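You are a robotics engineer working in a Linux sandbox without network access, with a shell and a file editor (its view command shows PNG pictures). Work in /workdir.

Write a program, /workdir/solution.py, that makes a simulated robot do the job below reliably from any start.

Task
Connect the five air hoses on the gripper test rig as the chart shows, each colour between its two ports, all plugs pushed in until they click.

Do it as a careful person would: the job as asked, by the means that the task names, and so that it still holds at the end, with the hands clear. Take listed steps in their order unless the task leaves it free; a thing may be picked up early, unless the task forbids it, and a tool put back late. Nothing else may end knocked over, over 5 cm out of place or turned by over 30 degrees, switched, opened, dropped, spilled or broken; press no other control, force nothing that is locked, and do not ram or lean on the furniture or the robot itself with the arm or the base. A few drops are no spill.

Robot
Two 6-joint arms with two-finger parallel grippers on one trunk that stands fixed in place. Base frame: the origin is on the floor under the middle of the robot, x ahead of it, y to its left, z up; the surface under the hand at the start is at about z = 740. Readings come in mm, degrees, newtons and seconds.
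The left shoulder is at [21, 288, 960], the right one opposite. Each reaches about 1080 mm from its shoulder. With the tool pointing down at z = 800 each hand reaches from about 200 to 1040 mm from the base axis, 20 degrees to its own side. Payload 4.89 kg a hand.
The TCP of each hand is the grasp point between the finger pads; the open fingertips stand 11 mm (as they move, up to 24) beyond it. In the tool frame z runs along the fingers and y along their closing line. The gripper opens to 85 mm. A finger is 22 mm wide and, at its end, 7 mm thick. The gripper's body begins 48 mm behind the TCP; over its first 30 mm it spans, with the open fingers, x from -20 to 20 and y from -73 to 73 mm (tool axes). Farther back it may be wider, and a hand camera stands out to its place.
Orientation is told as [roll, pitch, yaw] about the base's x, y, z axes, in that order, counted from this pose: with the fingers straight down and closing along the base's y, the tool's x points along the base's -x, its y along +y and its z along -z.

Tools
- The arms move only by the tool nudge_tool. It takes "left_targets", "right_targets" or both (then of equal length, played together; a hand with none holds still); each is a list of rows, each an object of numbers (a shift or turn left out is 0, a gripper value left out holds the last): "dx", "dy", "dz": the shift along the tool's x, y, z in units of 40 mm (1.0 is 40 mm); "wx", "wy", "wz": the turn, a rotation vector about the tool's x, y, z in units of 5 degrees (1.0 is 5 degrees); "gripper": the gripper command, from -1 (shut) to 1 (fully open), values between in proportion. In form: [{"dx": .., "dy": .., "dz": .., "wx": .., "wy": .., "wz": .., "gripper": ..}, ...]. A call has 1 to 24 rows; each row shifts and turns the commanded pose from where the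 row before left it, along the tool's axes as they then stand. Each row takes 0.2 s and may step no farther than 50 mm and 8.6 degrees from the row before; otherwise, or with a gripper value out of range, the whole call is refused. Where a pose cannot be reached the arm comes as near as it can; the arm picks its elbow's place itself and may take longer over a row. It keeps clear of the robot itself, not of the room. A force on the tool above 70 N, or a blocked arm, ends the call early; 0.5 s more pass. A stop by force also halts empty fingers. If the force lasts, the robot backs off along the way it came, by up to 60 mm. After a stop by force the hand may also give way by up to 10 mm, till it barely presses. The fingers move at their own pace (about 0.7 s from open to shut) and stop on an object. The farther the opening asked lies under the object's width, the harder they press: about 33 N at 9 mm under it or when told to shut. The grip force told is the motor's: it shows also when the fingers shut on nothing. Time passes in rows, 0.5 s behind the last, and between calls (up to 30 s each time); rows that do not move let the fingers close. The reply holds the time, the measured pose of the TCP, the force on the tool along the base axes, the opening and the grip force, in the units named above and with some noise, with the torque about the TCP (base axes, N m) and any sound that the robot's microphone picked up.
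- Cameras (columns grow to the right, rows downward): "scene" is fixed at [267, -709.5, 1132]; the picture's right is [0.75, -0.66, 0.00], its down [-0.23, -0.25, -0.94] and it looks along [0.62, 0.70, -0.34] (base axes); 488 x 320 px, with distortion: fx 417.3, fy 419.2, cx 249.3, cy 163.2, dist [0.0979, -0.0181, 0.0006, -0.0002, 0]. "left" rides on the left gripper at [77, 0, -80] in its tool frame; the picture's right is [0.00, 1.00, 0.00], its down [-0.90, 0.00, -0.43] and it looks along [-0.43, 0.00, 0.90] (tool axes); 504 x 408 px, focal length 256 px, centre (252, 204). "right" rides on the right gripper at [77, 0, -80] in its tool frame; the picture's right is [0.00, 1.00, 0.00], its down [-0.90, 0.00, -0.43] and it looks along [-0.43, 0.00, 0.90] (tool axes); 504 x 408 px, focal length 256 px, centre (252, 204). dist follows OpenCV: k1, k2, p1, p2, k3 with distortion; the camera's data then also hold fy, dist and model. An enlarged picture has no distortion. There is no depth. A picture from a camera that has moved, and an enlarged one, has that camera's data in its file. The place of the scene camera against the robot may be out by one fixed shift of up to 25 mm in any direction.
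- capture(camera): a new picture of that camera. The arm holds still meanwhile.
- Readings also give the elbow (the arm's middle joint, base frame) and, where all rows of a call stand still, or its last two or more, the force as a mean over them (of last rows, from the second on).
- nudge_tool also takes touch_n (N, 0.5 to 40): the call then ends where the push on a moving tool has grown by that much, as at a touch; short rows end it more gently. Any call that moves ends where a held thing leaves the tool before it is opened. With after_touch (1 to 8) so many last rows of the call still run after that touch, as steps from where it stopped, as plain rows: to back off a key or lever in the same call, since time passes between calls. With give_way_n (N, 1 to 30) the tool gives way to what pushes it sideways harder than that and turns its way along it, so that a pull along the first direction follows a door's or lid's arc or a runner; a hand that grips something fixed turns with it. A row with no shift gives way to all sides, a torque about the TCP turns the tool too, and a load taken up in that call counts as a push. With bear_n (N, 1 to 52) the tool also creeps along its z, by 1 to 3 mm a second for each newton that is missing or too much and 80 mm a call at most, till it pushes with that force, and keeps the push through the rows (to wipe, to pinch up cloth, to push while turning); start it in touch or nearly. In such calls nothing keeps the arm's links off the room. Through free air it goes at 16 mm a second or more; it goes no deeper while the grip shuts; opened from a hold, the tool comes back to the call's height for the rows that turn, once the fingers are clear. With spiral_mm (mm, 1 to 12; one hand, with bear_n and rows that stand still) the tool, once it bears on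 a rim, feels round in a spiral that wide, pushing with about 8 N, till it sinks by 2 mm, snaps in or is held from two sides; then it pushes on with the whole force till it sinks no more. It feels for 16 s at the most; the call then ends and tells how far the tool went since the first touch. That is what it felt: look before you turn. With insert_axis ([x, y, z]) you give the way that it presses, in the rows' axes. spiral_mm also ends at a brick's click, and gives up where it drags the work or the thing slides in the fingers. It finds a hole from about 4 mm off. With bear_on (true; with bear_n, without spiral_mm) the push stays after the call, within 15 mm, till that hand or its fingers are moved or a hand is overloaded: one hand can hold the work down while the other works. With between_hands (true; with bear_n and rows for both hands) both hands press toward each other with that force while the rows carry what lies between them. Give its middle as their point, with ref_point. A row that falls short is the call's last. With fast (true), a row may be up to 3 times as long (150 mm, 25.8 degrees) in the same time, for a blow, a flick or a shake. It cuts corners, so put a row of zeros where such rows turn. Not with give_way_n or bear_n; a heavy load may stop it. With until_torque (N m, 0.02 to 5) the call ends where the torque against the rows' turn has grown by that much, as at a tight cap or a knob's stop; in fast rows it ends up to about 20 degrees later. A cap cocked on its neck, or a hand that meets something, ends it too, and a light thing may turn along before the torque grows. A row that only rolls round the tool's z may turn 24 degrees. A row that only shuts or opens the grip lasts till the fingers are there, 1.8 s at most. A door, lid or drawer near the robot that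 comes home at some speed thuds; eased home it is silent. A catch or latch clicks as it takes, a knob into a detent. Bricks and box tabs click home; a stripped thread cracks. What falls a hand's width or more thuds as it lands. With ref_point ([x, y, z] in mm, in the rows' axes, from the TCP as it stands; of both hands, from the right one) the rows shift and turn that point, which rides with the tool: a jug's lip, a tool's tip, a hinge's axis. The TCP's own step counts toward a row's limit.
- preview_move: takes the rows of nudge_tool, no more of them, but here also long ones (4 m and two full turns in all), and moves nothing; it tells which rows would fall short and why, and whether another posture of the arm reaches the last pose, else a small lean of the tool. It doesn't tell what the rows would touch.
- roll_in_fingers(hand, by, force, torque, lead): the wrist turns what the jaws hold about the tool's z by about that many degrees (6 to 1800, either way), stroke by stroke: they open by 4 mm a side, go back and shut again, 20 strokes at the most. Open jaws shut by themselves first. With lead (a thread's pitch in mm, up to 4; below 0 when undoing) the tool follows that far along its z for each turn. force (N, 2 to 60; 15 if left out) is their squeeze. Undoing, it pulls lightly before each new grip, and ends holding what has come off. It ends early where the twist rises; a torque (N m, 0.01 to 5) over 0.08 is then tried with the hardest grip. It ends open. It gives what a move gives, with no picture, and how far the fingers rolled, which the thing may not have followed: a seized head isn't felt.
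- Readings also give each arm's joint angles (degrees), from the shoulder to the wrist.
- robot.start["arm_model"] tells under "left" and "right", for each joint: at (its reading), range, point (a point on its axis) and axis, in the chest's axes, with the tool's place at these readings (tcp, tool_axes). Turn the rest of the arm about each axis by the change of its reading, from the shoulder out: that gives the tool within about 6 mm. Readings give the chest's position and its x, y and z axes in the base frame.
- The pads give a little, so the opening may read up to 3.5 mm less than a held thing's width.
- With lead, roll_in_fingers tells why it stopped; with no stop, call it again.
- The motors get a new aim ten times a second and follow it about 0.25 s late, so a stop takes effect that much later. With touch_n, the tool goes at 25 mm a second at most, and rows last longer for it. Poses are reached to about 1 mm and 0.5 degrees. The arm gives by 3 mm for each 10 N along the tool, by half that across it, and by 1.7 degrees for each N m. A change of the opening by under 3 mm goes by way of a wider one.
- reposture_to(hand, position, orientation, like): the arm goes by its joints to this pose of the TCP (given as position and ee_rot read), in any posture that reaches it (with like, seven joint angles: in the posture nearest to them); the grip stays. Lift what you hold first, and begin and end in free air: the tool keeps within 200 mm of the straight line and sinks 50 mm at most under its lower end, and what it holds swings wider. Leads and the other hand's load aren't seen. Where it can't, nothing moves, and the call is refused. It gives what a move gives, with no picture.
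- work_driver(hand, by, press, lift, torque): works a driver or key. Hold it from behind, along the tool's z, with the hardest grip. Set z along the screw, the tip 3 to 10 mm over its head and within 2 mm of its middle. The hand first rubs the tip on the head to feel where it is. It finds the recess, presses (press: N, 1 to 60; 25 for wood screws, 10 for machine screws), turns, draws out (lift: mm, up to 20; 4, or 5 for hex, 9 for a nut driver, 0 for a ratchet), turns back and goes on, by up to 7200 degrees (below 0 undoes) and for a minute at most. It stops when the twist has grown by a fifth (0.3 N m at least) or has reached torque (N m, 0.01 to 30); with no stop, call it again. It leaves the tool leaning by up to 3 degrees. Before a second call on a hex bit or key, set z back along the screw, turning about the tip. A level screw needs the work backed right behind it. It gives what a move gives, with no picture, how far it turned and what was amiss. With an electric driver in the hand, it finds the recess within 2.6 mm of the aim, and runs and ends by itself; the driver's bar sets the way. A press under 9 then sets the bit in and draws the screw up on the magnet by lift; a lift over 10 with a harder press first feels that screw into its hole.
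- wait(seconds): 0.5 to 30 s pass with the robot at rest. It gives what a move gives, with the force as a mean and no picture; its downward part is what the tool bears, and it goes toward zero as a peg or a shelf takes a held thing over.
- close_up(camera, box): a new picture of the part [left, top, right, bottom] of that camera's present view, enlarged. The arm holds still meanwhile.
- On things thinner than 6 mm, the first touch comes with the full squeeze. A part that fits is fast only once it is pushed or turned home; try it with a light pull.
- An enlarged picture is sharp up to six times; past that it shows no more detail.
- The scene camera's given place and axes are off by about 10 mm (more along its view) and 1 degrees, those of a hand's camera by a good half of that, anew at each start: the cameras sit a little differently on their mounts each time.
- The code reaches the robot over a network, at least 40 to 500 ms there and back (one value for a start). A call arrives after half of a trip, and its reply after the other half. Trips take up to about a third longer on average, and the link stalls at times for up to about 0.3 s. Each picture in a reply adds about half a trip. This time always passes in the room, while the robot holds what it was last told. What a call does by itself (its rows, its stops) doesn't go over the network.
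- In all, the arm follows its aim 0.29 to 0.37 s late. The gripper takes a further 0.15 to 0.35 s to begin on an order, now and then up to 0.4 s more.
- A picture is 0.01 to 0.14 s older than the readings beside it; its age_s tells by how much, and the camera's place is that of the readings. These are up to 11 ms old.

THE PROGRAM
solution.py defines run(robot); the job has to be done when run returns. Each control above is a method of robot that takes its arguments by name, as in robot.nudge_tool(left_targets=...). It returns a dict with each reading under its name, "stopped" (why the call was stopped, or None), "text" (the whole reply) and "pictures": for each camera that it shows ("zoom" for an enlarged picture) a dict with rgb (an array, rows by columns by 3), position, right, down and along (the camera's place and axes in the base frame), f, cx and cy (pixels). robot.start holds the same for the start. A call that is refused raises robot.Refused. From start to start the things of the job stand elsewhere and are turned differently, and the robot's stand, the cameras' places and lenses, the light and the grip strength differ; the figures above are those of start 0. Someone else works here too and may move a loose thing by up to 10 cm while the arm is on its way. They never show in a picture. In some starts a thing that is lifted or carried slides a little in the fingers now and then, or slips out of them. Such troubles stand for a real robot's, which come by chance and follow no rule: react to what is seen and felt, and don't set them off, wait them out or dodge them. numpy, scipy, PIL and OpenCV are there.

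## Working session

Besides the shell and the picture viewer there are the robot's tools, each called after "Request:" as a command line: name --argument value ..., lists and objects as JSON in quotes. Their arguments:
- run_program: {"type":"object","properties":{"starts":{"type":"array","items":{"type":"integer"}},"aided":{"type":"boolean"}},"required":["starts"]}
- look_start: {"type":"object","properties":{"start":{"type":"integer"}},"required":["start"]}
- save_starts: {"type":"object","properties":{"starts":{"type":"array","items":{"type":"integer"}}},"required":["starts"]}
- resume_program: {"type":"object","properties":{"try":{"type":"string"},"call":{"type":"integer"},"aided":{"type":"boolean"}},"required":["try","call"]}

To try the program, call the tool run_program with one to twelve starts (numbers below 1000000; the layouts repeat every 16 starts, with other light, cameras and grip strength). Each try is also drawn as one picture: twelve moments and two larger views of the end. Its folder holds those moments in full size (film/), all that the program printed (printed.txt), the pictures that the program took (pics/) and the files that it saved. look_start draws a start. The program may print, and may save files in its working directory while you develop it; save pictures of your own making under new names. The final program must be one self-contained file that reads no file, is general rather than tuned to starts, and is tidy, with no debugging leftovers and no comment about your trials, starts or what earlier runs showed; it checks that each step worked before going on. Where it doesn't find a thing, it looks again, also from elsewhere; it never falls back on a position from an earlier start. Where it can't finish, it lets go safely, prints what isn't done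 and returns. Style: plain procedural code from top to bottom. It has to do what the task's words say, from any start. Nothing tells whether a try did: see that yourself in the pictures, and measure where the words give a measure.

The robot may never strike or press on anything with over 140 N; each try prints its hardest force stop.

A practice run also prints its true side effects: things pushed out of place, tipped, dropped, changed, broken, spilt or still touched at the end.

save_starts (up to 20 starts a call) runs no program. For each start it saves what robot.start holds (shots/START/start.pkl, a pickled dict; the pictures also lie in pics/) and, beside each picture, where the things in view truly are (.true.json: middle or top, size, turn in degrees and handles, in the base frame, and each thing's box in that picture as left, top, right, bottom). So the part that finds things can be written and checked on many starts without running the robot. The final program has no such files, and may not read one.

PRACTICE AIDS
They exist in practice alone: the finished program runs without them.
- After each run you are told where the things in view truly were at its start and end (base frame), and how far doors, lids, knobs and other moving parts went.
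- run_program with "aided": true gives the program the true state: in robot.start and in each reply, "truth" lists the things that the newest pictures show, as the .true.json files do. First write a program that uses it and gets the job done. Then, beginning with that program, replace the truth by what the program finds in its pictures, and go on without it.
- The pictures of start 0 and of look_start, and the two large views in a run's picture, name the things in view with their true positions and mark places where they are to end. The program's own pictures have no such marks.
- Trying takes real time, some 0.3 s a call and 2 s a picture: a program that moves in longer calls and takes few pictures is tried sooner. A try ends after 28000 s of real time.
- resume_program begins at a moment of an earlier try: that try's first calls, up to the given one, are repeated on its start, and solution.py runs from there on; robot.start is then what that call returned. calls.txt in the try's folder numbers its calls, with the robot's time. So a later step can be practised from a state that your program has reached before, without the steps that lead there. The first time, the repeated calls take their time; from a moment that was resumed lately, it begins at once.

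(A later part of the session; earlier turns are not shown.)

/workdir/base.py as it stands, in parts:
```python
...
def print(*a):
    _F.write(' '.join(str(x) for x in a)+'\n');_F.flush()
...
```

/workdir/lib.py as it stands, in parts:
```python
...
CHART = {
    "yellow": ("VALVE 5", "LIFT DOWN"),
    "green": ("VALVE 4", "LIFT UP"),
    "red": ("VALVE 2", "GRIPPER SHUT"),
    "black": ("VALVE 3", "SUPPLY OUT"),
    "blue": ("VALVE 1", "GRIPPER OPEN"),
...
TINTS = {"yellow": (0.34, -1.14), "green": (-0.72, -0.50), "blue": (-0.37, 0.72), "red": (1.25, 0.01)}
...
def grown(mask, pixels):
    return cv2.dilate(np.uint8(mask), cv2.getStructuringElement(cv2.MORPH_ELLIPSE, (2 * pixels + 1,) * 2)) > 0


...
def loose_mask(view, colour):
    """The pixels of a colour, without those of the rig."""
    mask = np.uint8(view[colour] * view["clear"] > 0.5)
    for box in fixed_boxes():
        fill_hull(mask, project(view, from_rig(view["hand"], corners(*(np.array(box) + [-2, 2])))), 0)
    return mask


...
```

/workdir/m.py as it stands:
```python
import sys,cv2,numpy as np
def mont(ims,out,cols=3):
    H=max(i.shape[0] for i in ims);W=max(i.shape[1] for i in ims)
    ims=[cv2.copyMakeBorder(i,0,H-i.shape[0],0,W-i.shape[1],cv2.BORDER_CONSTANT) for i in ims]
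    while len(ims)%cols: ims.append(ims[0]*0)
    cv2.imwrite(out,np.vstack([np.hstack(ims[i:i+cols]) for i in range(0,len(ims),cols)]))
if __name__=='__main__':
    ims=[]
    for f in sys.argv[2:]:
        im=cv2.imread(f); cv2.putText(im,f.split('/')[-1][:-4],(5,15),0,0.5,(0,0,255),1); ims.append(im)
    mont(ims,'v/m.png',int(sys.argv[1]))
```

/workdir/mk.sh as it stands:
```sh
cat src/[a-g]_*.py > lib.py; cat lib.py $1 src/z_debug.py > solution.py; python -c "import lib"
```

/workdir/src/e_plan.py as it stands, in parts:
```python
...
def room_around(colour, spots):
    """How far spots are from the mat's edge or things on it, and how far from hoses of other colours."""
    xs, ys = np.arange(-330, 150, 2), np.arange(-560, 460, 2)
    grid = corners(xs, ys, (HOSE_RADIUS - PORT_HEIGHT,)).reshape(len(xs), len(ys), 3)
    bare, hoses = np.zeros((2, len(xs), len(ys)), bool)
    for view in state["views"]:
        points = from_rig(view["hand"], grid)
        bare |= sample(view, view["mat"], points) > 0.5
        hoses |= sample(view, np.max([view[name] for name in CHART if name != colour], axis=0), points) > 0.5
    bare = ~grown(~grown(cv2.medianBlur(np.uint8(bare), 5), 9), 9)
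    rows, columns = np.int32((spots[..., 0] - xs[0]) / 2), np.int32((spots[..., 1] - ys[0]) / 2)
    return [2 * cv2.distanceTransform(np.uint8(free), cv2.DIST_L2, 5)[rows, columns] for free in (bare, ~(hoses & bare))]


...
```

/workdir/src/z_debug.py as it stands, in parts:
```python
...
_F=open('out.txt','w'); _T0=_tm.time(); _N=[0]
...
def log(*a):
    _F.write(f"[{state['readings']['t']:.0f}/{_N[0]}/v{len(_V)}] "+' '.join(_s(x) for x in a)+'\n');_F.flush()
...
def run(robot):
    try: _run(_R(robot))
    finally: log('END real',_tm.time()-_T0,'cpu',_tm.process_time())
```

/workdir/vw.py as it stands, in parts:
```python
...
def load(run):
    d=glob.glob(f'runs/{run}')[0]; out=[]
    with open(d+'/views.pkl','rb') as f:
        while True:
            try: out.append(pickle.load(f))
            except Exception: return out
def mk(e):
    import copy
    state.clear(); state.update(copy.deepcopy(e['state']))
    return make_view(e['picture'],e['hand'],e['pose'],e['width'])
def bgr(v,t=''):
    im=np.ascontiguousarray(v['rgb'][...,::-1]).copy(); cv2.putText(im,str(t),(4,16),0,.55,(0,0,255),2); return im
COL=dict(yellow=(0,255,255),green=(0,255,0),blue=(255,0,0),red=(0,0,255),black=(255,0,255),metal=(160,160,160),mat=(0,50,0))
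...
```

Request:
run_program --starts '[13,5,11,9,14,10]' --aided true

```text
start 13: the program crashed; ended at 167 s after 91 calls; force stops 0; side effects: none; picture: runs/011_start13/film.png
truly, at the start (base frame, mm): blue air hose middle [931.0, 143.0, 743.0]; blue hose plug middle [780.0, 96.0, 748.0], turned -146.0 degrees; blue hose plug middle [1082.0, 191.0, 748.0], turned 172.0 degrees; red air hose middle [931.0, -384.0, 744.0]; red hose plug middle [772.0, -397.0, 748.0], turned 2.0 degrees; red hose plug middle [1089.0, -371.0, 748.0], turned -123.0 degrees; black air hose middle [815.0, -384.0, 743.0]; black hose plug middle [656.0, -383.0, 748.0], turned 93.0 degrees; black hose plug middle [972.0, -376.0, 748.0], turned 6.0 degrees; green air hose middle [852.0, 168.0, 743.0]; green hose plug middle [694.0, 160.0, 748.0], turned 125.0 degrees; green hose plug middle [1010.0, 176.0, 748.0], turned -178.0 degrees; yellow air hose middle [729.0, -126.0, 743.0]; yellow hose plug middle [771.0, 27.0, 748.0], turned -1.0 degrees; yellow hose plug middle [687.0, -279.0, 748.0], turned 25.0 degrees; vial case middle [732.0, -486.0, 749.0], turned -4.0 degrees
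truly, at the end (base frame, mm): blue air hose middle [931.0, 143.0, 743.0]; blue hose plug middle [780.0, 96.0, 748.0], turned -146.0 degrees; blue hose plug middle [1082.0, 191.0, 748.0], turned 172.0 degrees; red air hose middle [931.0, -384.0, 744.0]; red hose plug middle [772.0, -397.0, 748.0], turned 2.0 degrees; red hose plug middle [1089.0, -371.0, 748.0], turned -123.0 degrees; black air hose middle [815.0, -384.0, 743.0]; black hose plug middle [656.0, -383.0, 748.0], turned 93.0 degrees; black hose plug middle [972.0, -376.0, 748.0], turned 6.0 degrees; green air hose middle [852.0, 168.0, 743.0]; green hose plug middle [694.0, 160.0, 748.0], turned 125.0 degrees; green hose plug middle [1010.0, 176.0, 748.0], turned -178.0 degrees; yellow air hose middle [748.0, -229.0, 764.0]; yellow hose plug middle [826.0, -154.0, 785.0], turned 27.0 degrees; yellow hose plug middle [826.0, -294.0, 785.0], turned 177.0 degrees; vial case middle [732.0, -486.0, 749.0], turned -4.0 degrees
truly, parts that move: white mailer left front ear turns from 90 (shut) to 0 (open) degrees: -0 at the start, -0 to -0 on the way, -0 at the end
Traceback (most recent call last):
  File "solution.py", line 998, in run
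    try: _run(_R(robot))
         ~~~~^^^^^^^^^^^
  File "solution.py", line 949, in run
    connect_hoses(robot)
    ~~~~~~~~~~~~~^^^^^^^
  File "solution.py", line 942, in connect_hoses
    if not advance(robot, colour):
           ~~~~~~~^^^^^^^^^^^^^^^
  File "solution.py", line 991, in f
    r=g(*a,**k); h=[x for x in a if isinstance(x,str) and x in SIDE]
  File "solution.py", line 889, in advance
    choice = choose_plug(colour, plugs)
  File "solution.py", line 991, in f
    r=g(*a,**k); h=[x for x in a if isinstance(x,str) and x in SIDE]
  File "solution.py", line 743, in choose_plug
    crowding = 30 * ramp(room_around(colour, plug[:3])[1], 25, 5)
                         ~~~~~~~~~~~^^^^^^^^^^^^^^^^^^
  File "solution.py", line 663, in room_around
    return [2 * cv2.distanceTransform(np.uint8(free), cv2.DIST_L2, 5)[rows, columns] for free in (bare, ~(hoses & bare))]
                ~~~~~~~~~~~~~~~~~~~~~~~~~~~~~~~~~~~~~~~~~~~~~~~~~~~~~^^^^^^^^^^^^^^^
IndexError: index 248 is out of bounds for axis 0 with size 240

start 5: the program crashed; ended at 159 s after 102 calls; force stops 0; side effects: none; picture: runs/011_start5/film.png
truly, at the start (base frame, mm): blue air hose middle [826.0, 179.0, 744.0]; blue hose plug middle [669.0, 155.0, 748.0], turned 120.0 degrees; blue hose plug middle [973.0, 229.0, 748.0], turned 29.0 degrees; red air hose middle [921.0, -387.0, 743.0]; red hose plug middle [769.0, -342.0, 748.0], turned 94.0 degrees; red hose plug middle [1073.0, -433.0, 748.0], turned 98.0 degrees; black air hose middle [835.0, -276.0, 743.0]; black hose plug middle [676.0, -277.0, 748.0], turned 129.0 degrees; black hose plug middle [993.0, -274.0, 748.0], turned 99.0 degrees; green air hose middle [917.0, 200.0, 743.0]; green hose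 plug middle [760.0, 217.0, 748.0], turned 130.0 degrees; green hose plug middle [1074.0, 185.0, 748.0], turned 153.0 degrees; yellow air hose middle [702.0, -118.0, 743.0]; yellow hose plug middle [655.0, 33.0, 748.0], turned -160.0 degrees; yellow hose plug middle [767.0, -260.0, 750.0], turned 55.0 degrees; vial case middle [732.0, -436.0, 749.0], turned -4.0 degrees
truly, at the end (base frame, mm): blue air hose middle [826.0, 179.0, 744.0]; blue hose plug middle [669.0, 155.0, 748.0], turned 120.0 degrees; blue hose plug middle [973.0, 229.0, 748.0], turned 29.0 degrees; red air hose middle [921.0, -387.0, 743.0]; red hose plug middle [769.0, -342.0, 748.0], turned 94.0 degrees; red hose plug middle [1073.0, -433.0, 748.0], turned 98.0 degrees; black air hose middle [835.0, -276.0, 743.0]; black hose plug middle [676.0, -277.0, 748.0], turned 119.0 degrees; black hose plug middle [993.0, -274.0, 748.0], turned 111.0 degrees; green air hose middle [917.0, 200.0, 743.0]; green hose plug middle [760.0, 217.0, 748.0], turned 130.0 degrees; green hose plug middle [1074.0, 185.0, 748.0], turned 153.0 degrees; yellow air hose middle [750.0, -180.0, 763.0]; yellow hose plug middle [827.0, -244.0, 785.0], turned 56.0 degrees; yellow hose plug middle [827.0, -103.0, 785.0], turned 85.0 degrees; vial case middle [732.0, -436.0, 749.0], turned -4.0 degrees
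truly, parts that move: white mailer left front ear turns from 90 (shut) to 0 (open) degrees: -0 at the start, -0 to -0 on the way, -0 at the end
Traceback (most recent call last):
  File "solution.py", line 998, in run
    try: _run(_R(robot))
         ~~~~^^^^^^^^^^^
  File "solution.py", line 949, in run
    connect_hoses(robot)
    ~~~~~~~~~~~~~^^^^^^^
  File "solution.py", line 942, in connect_hoses
    if not advance(robot, colour):
           ~~~~~~~^^^^^^^^^^^^^^^
  File "solution.py", line 991, in f
    r=g(*a,**k); h=[x for x in a if isinstance(x,str) and x in SIDE]
  File "solution.py", line 889, in advance
    choice = choose_plug(colour, plugs)
  File "solution.py", line 991, in f
    r=g(*a,**k); h=[x for x in a if isinstance(x,str) and x in SIDE]
  File "solution.py", line 743, in choose_plug
    crowding = 30 * ramp(room_around(colour, plug[:3])[1], 25, 5)
                         ~~~~~~~~~~~^^^^^^^^^^^^^^^^^^
  File "solution.py", line 663, in room_around
    return [2 * cv2.distanceTransform(np.uint8(free), cv2.DIST_L2, 5)[rows, columns] for free in (bare, ~(hoses & bare))]
                ~~~~~~~~~~~~~~~~~~~~~~~~~~~~~~~~~~~~~~~~~~~~~~~~~~~~~^^^^^^^^^^^^^^^
IndexError: index 280 is out of bounds for axis 0 with size 240

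start 11: the program crashed; ended at 168 s after 96 calls; force stops 0; side effects: none; picture: runs/011_start11/film.png
truly, at the start (base frame, mm): blue air hose middle [929.0, 146.0, 743.0]; blue hose plug middle [771.0, 127.0, 748.0], turned 138.0 degrees; blue hose plug middle [1086.0, 164.0, 748.0], turned 115.0 degrees; red air hose middle [924.0, -431.0, 743.0]; red hose plug middle [770.0, -393.0, 748.0], turned 97.0 degrees; red hose plug middle [1078.0, -469.0, 748.0], turned 101.0 degrees; black air hose middle [824.0, -356.0, 743.0]; black hose plug middle [666.0, -343.0, 748.0], turned 111.0 degrees; black hose plug middle [982.0, -369.0, 748.0], turned 103.0 degrees; green air hose middle [845.0, 116.0, 743.0]; green hose plug middle [687.0, 107.0, 748.0], turned 119.0 degrees; green hose plug middle [1004.0, 125.0, 748.0], turned 111.0 degrees; yellow air hose middle [791.0, -127.0, 743.0]; yellow hose plug middle [801.0, 31.0, 748.0], turned 10.0 degrees; yellow hose plug middle [781.0, -286.0, 748.0], turned 37.0 degrees
truly, at the end (base frame, mm): blue air hose middle [929.0, 146.0, 743.0]; blue hose plug middle [771.0, 127.0, 748.0], turned 138.0 degrees; blue hose plug middle [1086.0, 164.0, 748.0], turned 115.0 degrees; red air hose middle [924.0, -431.0, 743.0]; red hose plug middle [770.0, -393.0, 748.0], turned 97.0 degrees; red hose plug middle [1078.0, -469.0, 748.0], turned 101.0 degrees; black air hose middle [824.0, -356.0, 743.0]; black hose plug middle [666.0, -343.0, 748.0], turned 111.0 degrees; black hose plug middle [982.0, -369.0, 748.0], turned 103.0 degrees; green air hose middle [845.0, 116.0, 743.0]; green hose plug middle [687.0, 107.0, 748.0], turned 119.0 degrees; green hose plug middle [1004.0, 125.0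, 748.0], turned 111.0 degrees; yellow air hose middle [748.0, -229.0, 765.0]; yellow hose plug middle [827.0, -153.0, 785.0], turned -42.0 degrees; yellow hose plug middle [826.0, -294.0, 785.0], turned 94.0 degrees; vial case middle [732.0, -486.0, 749.0], turned -4.0 degrees
truly, parts that move: white mailer left front ear turns from 90 (shut) to 0 (open) degrees: -0 at the start, -0 to -0 on the way, -0 at the end
Traceback (most recent call last):
  File "solution.py", line 998, in run
    try: _run(_R(robot))
         ~~~~^^^^^^^^^^^
  File "solution.py", line 949, in run
    connect_hoses(robot)
    ~~~~~~~~~~~~~^^^^^^^
  File "solution.py", line 942, in connect_hoses
    if not advance(robot, colour):
           ~~~~~~~^^^^^^^^^^^^^^^
  File "solution.py", line 991, in f
    r=g(*a,**k); h=[x for x in a if isinstance(x,str) and x in SIDE]
  File "solution.py", line 889, in advance
    choice = choose_plug(colour, plugs)
  File "solution.py", line 991, in f
    r=g(*a,**k); h=[x for x in a if isinstance(x,str) and x in SIDE]
  File "solution.py", line 743, in choose_plug
    crowding = 30 * ramp(room_around(colour, plug[:3])[1], 25, 5)
                         ~~~~~~~~~~~^^^^^^^^^^^^^^^^^^
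  File "solution.py", line 663, in room_around
    return [2 * cv2.distanceTransform(np.uint8(free), cv2.DIST_L2, 5)[rows, columns] for free in (bare, ~(hoses & bare))]
                ~~~~~~~~~~~~~~~~~~~~~~~~~~~~~~~~~~~~~~~~~~~~~~~~~~~~~^^^^^^^^^^^^^^^
IndexError: index 244 is out of bounds for axis 0 with size 240

start 9: the program crashed; ended at 549 s after 280 calls; force stops 0; side effects: none; picture: runs/011_start9/film.png
truly, at the start (base frame, mm): blue air hose middle [895.0, 124.0, 743.0]; blue hose plug middle [737.0, 135.0, 748.0], turned 128.0 degrees; blue hose plug middle [1053.0, 113.0, 748.0], turned 104.0 degrees; red air hose middle [834.0, -413.0, 743.0]; red hose plug middle [676.0, -406.0, 748.0], turned 109.0 degrees; red hose plug middle [993.0, -419.0, 748.0], turned 113.0 degrees; black air hose middle [852.0, -341.0, 743.0]; black hose plug middle [695.0, -363.0, 748.0], turned 123.0 degrees; black hose plug middle [1009.0, -319.0, 748.0], turned 115.0 degrees; green air hose middle [816.0, 169.0, 743.0]; green hose plug middle [660.0, 141.0, 748.0], turned 125.0 degrees; green hose plug middle [972.0, 197.0, 748.0], turned 117.0 degrees; yellow air hose middle [692.0, -125.0, 743.0]; yellow hose plug middle [658.0, 30.0, 748.0], turned 26.0 degrees; yellow hose plug middle [726.0, -279.0, 748.0], turned 53.0 degrees; vial case middle [732.0, -485.0, 749.0], turned -4.0 degrees
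truly, at the end (base frame, mm): blue air hose middle [895.0, 124.0, 743.0]; blue hose plug middle [737.0, 135.0, 748.0], turned 128.0 degrees; blue hose plug middle [1053.0, 113.0, 748.0], turned 104.0 degrees; red air hose middle [745.0, -18.0, 762.0]; red hose plug middle [827.0, 31.0, 785.0], turned -85.0 degrees; red hose plug middle [827.0, -51.0, 785.0], turned -34.0 degrees; black air hose middle [746.0, -150.0, 762.0]; black hose plug middle [825.0, -85.0, 785.0], turned 2.0 degrees; black hose plug middle [826.0, -205.0, 785.0], turned -149.0 degrees; green air hose middle [748.0, -193.0, 768.0]; green hose plug middle [827.0, -256.0, 785.0], turned 131.0 degrees; green hose plug middle [827.0, -119.0, 785.0], turned -158.0 degrees; yellow air hose middle [748.0, -229.0, 766.0]; yellow hose plug middle [827.0, -153.0, 785.0], turned -6.0 degrees; yellow hose plug middle [827.0, -294.0, 785.0], turned -161.0 degrees; vial case middle [732.0, -485.0, 749.0], turned -4.0 degrees
truly, parts that move: white mailer left front ear turns from 90 (shut) to 0 (open) degrees: -0 at the start, -0 to -0 on the way, -0 at the end; white mailer left inner wall turns from 90 (shut) to 0 (open) degrees: 0 at the start, 0 to 0 on the way, 0 at the end
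Traceback (most recent call last):
  File "solution.py", line 998, in run
    try: _run(_R(robot))
         ~~~~^^^^^^^^^^^
  File "solution.py", line 949, in run
    connect_hoses(robot)
    ~~~~~~~~~~~~~^^^^^^^
  File "solution.py", line 942, in connect_hoses
    if not advance(robot, colour):
           ~~~~~~~^^^^^^^^^^^^^^^
  File "solution.py", line 991, in f
    r=g(*a,**k); h=[x for x in a if isinstance(x,str) and x in SIDE]
  File "solution.py", line 889, in advance
    choice = choose_plug(colour, plugs)
  File "solution.py", line 991, in f
    r=g(*a,**k); h=[x for x in a if isinstance(x,str) and x in SIDE]
  File "solution.py", line 743, in choose_plug
    crowding = 30 * ramp(room_around(colour, plug[:3])[1], 25, 5)
                         ~~~~~~~~~~~^^^^^^^^^^^^^^^^^^
  File "solution.py", line 663, in room_around
    return [2 * cv2.distanceTransform(np.uint8(free), cv2.DIST_L2, 5)[rows, columns] for free in (bare, ~(hoses & bare))]
                ~~~~~~~~~~~~~~~~~~~~~~~~~~~~~~~~~~~~~~~~~~~~~~~~~~~~~^^^^^^^^^^^^^^^
IndexError: index 269 is out of bounds for axis 0 with size 240

start 14: the program crashed; ended at 193 s after 112 calls; force stops 0; side effects: none; picture: runs/011_start14/film.png
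truly, at the start (base frame, mm): blue air hose middle [825.0, 75.0, 743.0]; blue hose plug middle [669.0, 65.0, 748.0], turned 35.0 degrees; blue hose plug middle [983.0, 69.0, 748.0], turned 86.0 degrees; red air hose middle [898.0, -469.0, 743.0]; red hose plug middle [740.0, -458.0, 748.0], turned 125.0 degrees; red hose plug middle [1054.0, -492.0, 748.0], turned 107.0 degrees; black air hose middle [810.0, -435.0, 743.0]; black hose plug middle [652.0, -445.0, 748.0], turned 135.0 degrees; black hose plug middle [968.0, -426.0, 748.0], turned 114.0 degrees; green air hose middle [915.0, 95.0, 744.0]; green hose plug middle [771.0, 33.0, 748.0], turned 32.0 degrees; green hose plug middle [1069.0, 125.0, 748.0], turned 108.0 degrees; yellow air hose middle [682.0, -206.0, 743.0]; yellow hose plug middle [683.0, -48.0, 748.0], turned 13.0 degrees; yellow hose plug middle [680.0, -365.0, 748.0], turned 40.0 degrees
truly, at the end (base frame, mm): blue air hose middle [825.0, 75.0, 743.0]; blue hose plug middle [669.0, 65.0, 748.0], turned 35.0 degrees; blue hose plug middle [983.0, 69.0, 748.0], turned 86.0 degrees; red air hose middle [898.0, -469.0, 743.0]; red hose plug middle [740.0, -458.0, 748.0], turned 125.0 degrees; red hose plug middle [1054.0, -492.0, 748.0], turned 107.0 degrees; black air hose middle [810.0, -435.0, 743.0]; black hose plug middle [652.0, -445.0, 748.0], turned 135.0 degrees; black hose plug middle [968.0, -426.0, 748.0], turned 114.0 degrees; green air hose middle [915.0, 95.0, 744.0]; green hose plug middle [771.0, 33.0, 748.0], turned 32.0 degrees; green hose plug middle [1069.0, 125.0, 748.0], turned 108.0 degrees; yellow air hose middle [750.0, -279.0, 763.0]; yellow hose plug middle [827.0, -344.0, 785.0], turned 75.0 degrees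; yellow hose plug middle [827.0, -203.0, 785.0], turned -148.0 degrees; vial case middle [732.0, -535.0, 749.0], turned -4.0 degrees
Traceback (most recent call last):
  File "solution.py", line 998, in run
    try: _run(_R(robot))
         ~~~~^^^^^^^^^^^
  File "solution.py", line 949, in run
    connect_hoses(robot)
    ~~~~~~~~~~~~~^^^^^^^
  File "solution.py", line 942, in connect_hoses
    if not advance(robot, colour):
           ~~~~~~~^^^^^^^^^^^^^^^
  File "solution.py", line 991, in f
    r=g(*a,**k); h=[x for x in a if isinstance(x,str) and x in SIDE]
  File "solution.py", line 889, in advance
    choice = choose_plug(colour, plugs)
  File "solution.py", line 991, in f
    r=g(*a,**k); h=[x for x in a if isinstance(x,str) and x in SIDE]
  File "solution.py", line 743, in choose_plug
    crowding = 30 * ramp(room_around(colour, plug[:3])[1], 25, 5)
                         ~~~~~~~~~~~^^^^^^^^^^^^^^^^^^
  File "solution.py", line 663, in room_around
    return [2 * cv2.distanceTransform(np.uint8(free), cv2.DIST_L2, 5)[rows, columns] for free in (bare, ~(hoses & bare))]
                ~~~~~~~~~~~~~~~~~~~~~~~~~~~~~~~~~~~~~~~~~~~~~~~~~~~~~^^^^^^^^^^^^^^^
IndexError: index 278 is out of bounds for axis 0 with size 240

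start 10: the program crashed; ended at 174 s after 95 calls; force stops 0; side effects: none; picture: runs/011_start10/film.png
truly, at the start (base frame, mm): blue air hose middle [899.0, 61.0, 743.0]; blue hose plug middle [741.0, 56.0, 748.0], turned 133.0 degrees; blue hose plug middle [1058.0, 65.0, 748.0], turned 110.0 degrees; red air hose middle [813.0, -451.0, 743.0]; red hose plug middle [655.0, -455.0, 748.0], turned 112.0 degrees; red hose plug middle [972.0, -448.0, 748.0], turned 116.0 degrees; black air hose middle [830.0, -387.0, 743.0]; black hose plug middle [672.0, -400.0, 748.0], turned 137.0 degrees; black hose plug middle [987.0, -369.0, 748.0], turned 139.0 degrees; green air hose middle [860.0, 118.0, 743.0]; green hose plug middle [702.0, 112.0, 748.0], turned 117.0 degrees; green hose plug middle [1019.0, 124.0, 748.0], turned 109.0 degrees; yellow air hose middle [790.0, -179.0, 743.0]; yellow hose plug middle [807.0, -22.0, 748.0], turned 8.0 degrees; yellow hose plug middle [773.0, -337.0, 748.0], turned 35.0 degrees; vial case middle [732.0, -535.0, 749.0], turned -4.0 degrees
truly, at the end (base frame, mm): blue air hose middle [899.0, 61.0, 743.0]; blue hose plug middle [741.0, 56.0, 748.0], turned 133.0 degrees; blue hose plug middle [1058.0, 65.0, 748.0], turned 110.0 degrees; red air hose middle [813.0, -451.0, 743.0]; red hose plug middle [655.0, -455.0, 748.0], turned 112.0 degrees; red hose plug middle [972.0, -448.0, 748.0], turned 116.0 degrees; black air hose middle [830.0, -387.0, 743.0]; black hose plug middle [672.0, -400.0, 748.0], turned 137.0 degrees; black hose plug middle [987.0, -369.0, 748.0], turned 139.0 degrees; green air hose middle [860.0, 118.0, 743.0]; green hose plug middle [702.0, 112.0, 748.0], turned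 117.0 degrees; green hose plug middle [1019.0, 124.0, 748.0], turned 109.0 degrees; yellow air hose middle [748.0, -279.0, 765.0]; yellow hose plug middle [826.0, -203.0, 785.0], turned 5.0 degrees; yellow hose plug middle [826.0, -344.0, 785.0], turned -52.0 degrees; vial case middle [732.0, -535.0, 749.0], turned -4.0 degrees
truly, parts that move: white mailer left front ear turns from 90 (shut) to 0 (open) degrees: -0 at the start, -0 to -0 on the way, -0 at the end
Traceback (most recent call last):
  File "solution.py", line 998, in run
    try: _run(_R(robot))
         ~~~~^^^^^^^^^^^
  File "solution.py", line 949, in run
    connect_hoses(robot)
    ~~~~~~~~~~~~~^^^^^^^
  File "solution.py", line 942, in connect_hoses
    if not advance(robot, colour):
           ~~~~~~~^^^^^^^^^^^^^^^
  File "solution.py", line 991, in f
    r=g(*a,**k); h=[x for x in a if isinstance(x,str) and x in SIDE]
  File "solution.py", line 889, in advance
    choice = choose_plug(colour, plugs)
  File "solution.py", line 991, in f
    r=g(*a,**k); h=[x for x in a if isinstance(x,str) and x in SIDE]
  File "solution.py", line 743, in choose_plug
    crowding = 30 * ramp(room_around(colour, plug[:3])[1], 25, 5)
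                         ~~~~~~~~~~~^^^^^^^^^^^^^^^^^^
  File "solution.py", line 663, in room_around
    return [2 * cv2.distanceTransform(np.uint8(free), cv2.DIST_L2, 5)[rows, columns] for free in (bare, ~(hoses & bare))]
                ~~~~~~~~~~~~~~~~~~~~~~~~~~~~~~~~~~~~~~~~~~~~~~~~~~~~~^^^^^^^^^^^^^^^
IndexError: index 251 is out of bounds for axis 0 with size 240
```

```bash
cd /workdir; python - <<'E'
s=open('src/e_plan.py').read()
s=s.replace("    rows, columns = np.int32((spots[..., 0] - xs[0]) / 2), np.int32((spots[..., 1] - ys[0]) / 2)\n","    rows, columns = np.searchsorted(xs[:-1], spots[..., 0]), np.searchsorted(ys[:-1], spots[..., 1])\n")
open('src/e_plan.py','w').write(s)
s=open('src/z_debug.py').read()
s=s.replace("    finally: log(","    except Exception:\n        import traceback; _F.write(traceback.format_exc()); print('CRASH',traceback.format_exc()[-200:])\n    finally: log(")
open('src/z_debug.py','w').write(s)
E
sh mk.sh; cut -c1-200 runs/011_start9/out.txt | sed -n '3,62p'; grep -H times_cov runs/011*/out.txt; tail -qn1 runs/011*/out.txt
```

```text
[59/44/v16] times_covered yellow -> 0
[59/44/v16] choose_plug yellow ([-178.7 110.8 -36.9 0. 0. 101.7] [-112.5 -190.1 -36.9 0. 0. -77.6]) -> (right [-112.5 -190.1 -36.9 0. 0. -77.6])
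[69/49/v18] look_closely right yellow [ 724.9 -274.4 747.8 0. 0. -77.6] -> [ 725.3 -274.2 747.8 0. 0. -78.7] op 60.30
[72/52/v18] . {'touch_n': 6} [-113.9 -185. -18.7] [ 0.1 -0.2 -0.3] 
[76/53/v18] pick_plug right yellow [-112.5 -190.1 -36.9 0. 0. -77.6] -> 0 op 17.50
[76/53/v18] plan_landing right yellow (VALVE 5 LIFT DOWN) -> (LIFT DOWN [-173. 60. 0.] 1.00) op 17.50
[82/56/v19] held_plug yellow [ 697.1 -293.8 824.3 0. -9.9 -0.4] -> ([ 703.4 -292.9 805.9 -0.4 -0.2 -0.6] 0.55)
[82/56/v19] aim_plug right yellow LIFT DOWN -> [ 801. -294.2 802.9 0. -10. 0. ] op 17.50
[89/61/v19] . {'touch_n': 7} [ -31.5 -209.7 18.7] [-2.3 -0.7 1. ] 
[92/62/v19] ! (heard: snap) [ 817.1 -293.9 803.2] [-0.1 -9.8 0. ]
[92/62/v19] . {'touch_n': 22} [ -20.2 -209.6 18.5] [-2.6 -2.5 2.7] stop
[94/63/v19] . {'touch_n': 9} [ -20.9 -209.6 18.4] [-3.4 -0.7 0.1] stop
[96/63/v19] push_home right [ 801. -294.2 802.9 0. -10. 0. ] -> True op 17.50
[100/65/v19] advance yellow -> True
[105/69/v21] choose_plug yellow ([-188.7 5.7 -36.9 0. 0. 106.6]) -> (right [-188.7 5.7 -36.9 0. 0. 106.6])
[115/74/v23] look_closely right yellow [648.6 -78.7 747.8 0. 0. 106.6] -> [647.8 -78.9 747.8 0. 0. 105.9] op 60.20
[118/77/v23] . {'touch_n': 6} [-187.2 0.2 -19.1] [-0.7 0.2 0. ] 
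[123/78/v23] pick_plug right yellow [-188.7 5.7 -36.9 0. 0. 106.6] -> 0 op 17.50
[129/81/v24] held_plug yellow [ 696.7 -151.9 826.1 -0.2 -10.2 -0.1] -> ([ 702.5 -151.3 807.8 -1.2 -0.6 0.4] 0.56)
[129/81/v24] aim_plug right yellow VALVE 5 -> [ 801.6 -153.3 802.8 0. -10. 0. ] op 17.50
[137/87/v24] . {'touch_n': 7} [-31.1 -68.9 18.6] [-2.8 -1.6 1.5] 
[140/88/v24] ! (heard: snap) [ 817.8 -152.7 803.4] [ 0. -9.6 0.1]
[140/88/v24] . {'touch_n': 22} [-19.5 -68.4 18.7] [-1.1 0. -1.1] stop
[142/89/v24] . {'touch_n': 7} [-20. -68.3 18.5] [-1.2 0. 0.8] stop
[144/89/v24] push_home right [ 801.6 -153.3 802.8 0. -10. 0. ] -> True op 17.50
[148/91/v24] advance yellow -> True
[153/95/v26] times_covered green -> 0
[153/95/v26] choose_plug green ([-172.1 227. -36.9 0. 0. -171. ] [129.3 280.4 -36.9 0. 0. 9.3]) -> (left [-172.1 227. -36.9 0. 0. -171. ])
[164/100/v28] look_closely left green [ 664.8 141.6 747.5 0. 0. -171. ] -> [ 665.2 141.9 747.5 0. 0. -170.5] op 60.60
[168/103/v28] . {'touch_n': 6} [-165.7 227.9 -19.1] [0.2 1.4 2.3] 
[172/104/v28] pick_plug left green [-172.1 227. -36.9 0. 0. -171. ] -> 0 op 17.20
[172/104/v28] plan_landing left green (VALVE 4) -> (None [-173. 210. 0.] 1) op 17.20
[189/109/v28] hang_and_lay left [-172.1 227. -36.9 0. 0. -171. ] [-173. 210. 0.] 1 -> True op 17.20
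[192/112/v28] . {'touch_n': 5} [-172.3 -83.8 -16.9] [-0.3 -0.9 0.4] 
[194/112/v28] put_down left green [-173. 210. 0.] -1 310 -> None op 17.20
[198/114/v28] advance green -> False
[205/119/v31] times_covered green -> 2
[205/120/v32] times_covered red -> 2
[205/122/v34] times_covered black -> 1
[205/123/v35] times_covered blue -> 3
[205/123/v35] choose_plug black ([-138. -277.9 -36.9 0. 0. -171.7]) -> (right [-138. -277.9 -36.9 0. 0. -171.7])
[220/128/v37] look_closely right black [ 699.4 -362.2 747.8 0. 0. -171.7] -> [ 700. -363. 747.8 0. 0. 187.8] op 60.10
[225/132/v37] . {'touch_n': 6} [-131.4 -278. -19.6] [0.2 0. 1.3] stop
[230/133/v37] pick_plug right black [-138. -277.9 -36.9 0. 0. -171.7] -> 0 op 17.90
[230/133/v37] plan_landing right black (VALVE 3 SUPPLY OUT) -> (VALVE 3 [-173. -250. 0.] -1.00) op 17.90
[253/139/v37] hang_and_lay right [-138. -277.9 -36.9 0. 0. -171.7] [-173. -250. 0.] -1.00 -> True op 17.90
[257/141/v38] held_plug black [696.1 -84.7 825.2 -0.1 -10. -0.1] -> ([704.5 -84.1 805.6 -0.9 -2. 0.1] 0.52)
[257/141/v38] aim_plug right black VALVE 3 -> [799. -85.1 803.2 0. -10. 0. ] op 17.90
[263/144/v38] . {'touch_n': 7} [-33.5 -1.1 18.5] [-2.1 3. 0. ] 
[265/145/v38] ! (heard: snap) [816.7 -85.1 803.2] [-0.1 -9.4 0. ]
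[265/145/v38] . {'touch_n': 22} [-20.6 -0.8 18.5] [-15.8 0.1 1.2] 
[268/146/v38] . {'touch_n': 22} [-23. -1. 17.9] [ 9. 4.7 -0.8] 
[271/146/v38] push_home right [799. -85.1 803.2 0. -10. 0. ] -> True op 17.90
[275/148/v38] advance black -> True
[280/152/v40] choose_plug black ([-180.7 -222.9 -36.9 0. 0. -107. ]) -> (right [-180.7 -222.9 -36.9 0. 0. -107. ])
[292/157/v42] look_closely right black [ 656.6 -307.3 747.8 0. 0. -106.9] -> [ 657. -307.7 747.8 0. 0. -107.7] op 60.10
[295/160/v42] . {'touch_n': 6} [-178.9 -218.2 -19.4] [-0.3 -0.2 1.5] 
[300/161/v42] pick_plug right black [-180.7 -222.9 -36.9 0. 0. -107. ] -> 0 op 18.00
[307/164/v43] held_plug black [ 697.2 -204.3 823.6 -0.2 -10.1 0.1] -> ([ 705.4 -203.7 804.9 -0.2 -0.6 -0.3] 0.52)
[307/164/v43] aim_plug right black SUPPLY OUT -> [ 799.2 -204.8 803.1 0. -10. 0. ] op 18.00
runs/011_start10/out.txt:[60/42/v14] times_covered yellow -> 0
runs/011_start10/out.txt:[173/95/v24] times_covered green -> 0
runs/011_start11/out.txt:[61/42/v14] times_covered yellow -> 0
runs/011_start11/out.txt:[165/92/v25] times_covered green -> 1
runs/011_start11/out.txt:[165/93/v26] times_covered red -> 1
runs/011_start11/out.txt:[165/95/v28] times_covered black -> 2
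runs/011_start11/out.txt:[165/96/v29] times_covered blue -> 4
runs/011_start13/out.txt:[60/42/v14] times_covered yellow -> 0
runs/011_start13/out.txt:[166/91/v25] times_covered green -> 0
runs/011_start14/out.txt:[63/44/v16] times_covered yellow -> 1
runs/011_start14/out.txt:[63/45/v17] times_covered green -> 1
runs/011_start14/out.txt:[63/46/v18] times_covered red -> 2
runs/011_start14/out.txt:[63/48/v20] times_covered black -> 2
runs/011_start14/out.txt:[63/49/v21] times_covered blue -> 6
runs/011_start14/out.txt:[189/108/v32] times_covered green -> 1
runs/011_start14/out.txt:[189/109/v33] times_covered red -> 2
runs/011_start14/out.txt:[189/111/v35] times_covered black -> 2
runs/011_start14/out.txt:[189/112/v36] times_covered blue -> 6
runs/011_start5/out.txt:[52/44/v16] times_covered yellow -> 0
runs/011_start5/out.txt:[158/98/v27] times_covered green -> 1
runs/011_start5/out.txt:[158/99/v28] times_covered red -> 2
runs/011_start5/out.txt:[158/101/v30] times_covered black -> 4
runs/011_start5/out.txt:[158/102/v31] times_covered blue -> 7
runs/011_start9/out.txt:[59/44/v16] times_covered yellow -> 0
runs/011_start9/out.txt:[153/95/v26] times_covered green -> 0
runs/011_start9/out.txt:[205/119/v31] times_covered green -> 2
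runs/011_start9/out.txt:[205/120/v32] times_covered red -> 2
runs/011_start9/out.txt:[205/122/v34] times_covered black -> 1
runs/011_start9/out.txt:[205/123/v35] times_covered blue -> 3
runs/011_start9/out.txt:[331/176/v45] times_covered green -> 0
runs/011_start9/out.txt:[424/222/v55] times_covered red -> 0
runs/011_start9/out.txt:[548/280/v65] times_covered blue -> 0
[173/95/v24] END real 200.60 cpu 8.52
[165/96/v29] END real 186.11 cpu 8.47
[166/91/v25] END real 191.83 cpu 8.50
[189/112/v36] END real 224.62 cpu 8.59
[158/102/v31] END real 197.96 cpu 8.69
[548/280/v65] END real 685.15 cpu 27.83
```

```bash
cd /workdir; cat > t6.py <<'E'
from vw import *
def lm(v,t):
    im=np.uint8(np.clip(sum(loose_mask(v,k)[...,None]*np.array(COL[k]) for k in CHART)+v['mat'][...,None]*np.array([0,50,0]),0,255)); return im
if __name__=='__main__':
  ims=[]
  for a in sys.argv[1:]:
    r,i=a.split(':'); v=mk(load(r)[int(i)]); ims+=[bgr(v,a),lm(v,a)]
  mont([cv2.resize(i,None,fx=.8,fy=.8,interpolation=cv2.INTER_AREA) for i in ims],'v/m.png',4)
E
python t6.py '011*14:30' '011*14:31' '011*14:32' '011*13:23' '011*13:24' '011*t5:25'
```

```text
(no output)
```

View /workdir/v/m.png

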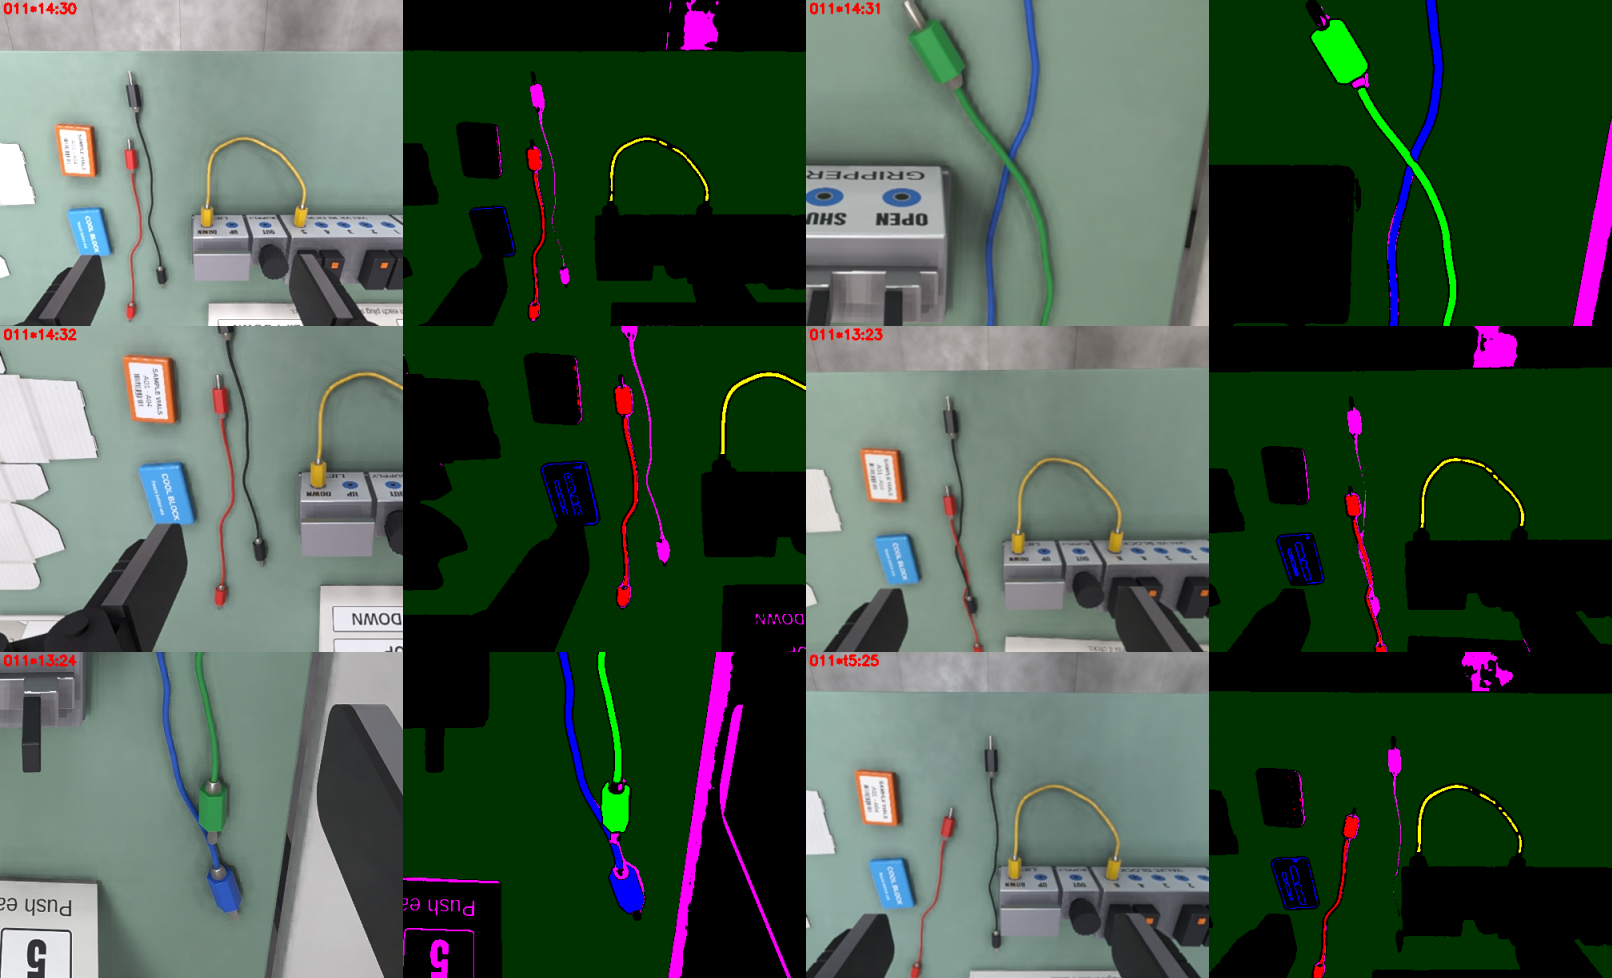

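```bash
cd /workdir; cat > t7.py <<'E'
from vw import *
for r,i in (('011*14',30),('011*13',23),('011*t5',25),('011*t9',64),('011*t9',63),('011*11',23),('011*10',22)):
    v=mk(load(r)[i])
    logs=np.log(cv2.GaussianBlur(v['rgb'].astype(np.float32),(0,0),.8)+10); t=logs[...,[0,2]]-logs[...,1:2]; t-=np.median(t[v['mat']>0],0)
    m=np.linalg.norm(t,axis=2)>.45; a=np.degrees(np.arctan2(t[...,1],t[...,0]))
    big=grown(cv2.erode(np.uint8(m),np.ones((7,7))),6)
    for n,k in (('thin',m&~big),('big',m&big)):
        h,e=np.histogram(a[k],np.arange(-180,181,5)); print(r,n,' '.join(f'{e[j]}:{h[j]}' for j in range(len(h)) if h[j]>60))
print({c:round(np.degrees(np.arctan2(t[1],t[0]))) for c,t in TINTS.items()})
E
python t7.py
```

```text
011*14 thin -65:428 -60:317 -40:77 -35:138 -30:183 -25:127 -5:328 0:166 110:120 115:63 145:353
011*14 big -80:136 -75:258 -70:99 -65:85 -40:221 -35:160 -30:113 -25:107 -20:84 -5:142 0:416 135:115 140:323 145:939
011*13 thin -65:486 -60:376 -35:97 -30:97 -25:128 -5:292 0:257 105:61 110:94 135:70 140:203
011*13 big -80:144 -75:285 -70:111 -65:83 -40:193 -35:222 -30:192 -25:279 -20:121 -15:61 -5:139 0:326 130:63 135:299 140:1388
011*t5 thin -65:334 -60:442 -55:66 -35:108 -30:100 -25:120 -5:233 0:254 110:79 135:79 140:256
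011*t5 big -80:98 -75:342 -70:116 -65:83 -40:166 -35:252 -30:256 -25:246 -20:131 -15:87 -5:164 0:396 135:274 140:1355
011*t9 thin -145:598 -70:150 -65:692 -45:69 -40:85 -35:78 -30:94 0:494
011*t9 big -150:320 -145:216 -80:118 -75:328 -70:123 -65:72 -45:67 -40:378 -35:279 -30:217 -25:173 -20:100 0:334 130:106 135:487 140:1517
011*t9 thin -145:80 -65:129 -60:177 0:958 100:219 105:172
011*t9 big -150:155 -145:116 -75:189 -70:61 0:590 5:88 90:181 95:437 100:1225 105:4641 110:140 115:232
011*11 thin -65:570 -60:331 -35:86 -30:71 -25:110 -20:76 -5:317 0:155 105:87 110:95
011*11 big -80:232 -75:185 -70:98 -65:85 -45:62 -40:224 -35:172 -30:173 -25:243 -20:153 -5:185 0:261 125:69 130:289 135:623 140:1089
011*10 thin -145:316 -65:185 -60:121 105:326 110:182 115:85
011*10 big -150:192 -145:322 -75:208 -70:64 90:166 95:383 100:796 105:5093 110:126 115:252
{'yellow': -73, 'green': -145, 'blue': 117, 'red': 0}
```

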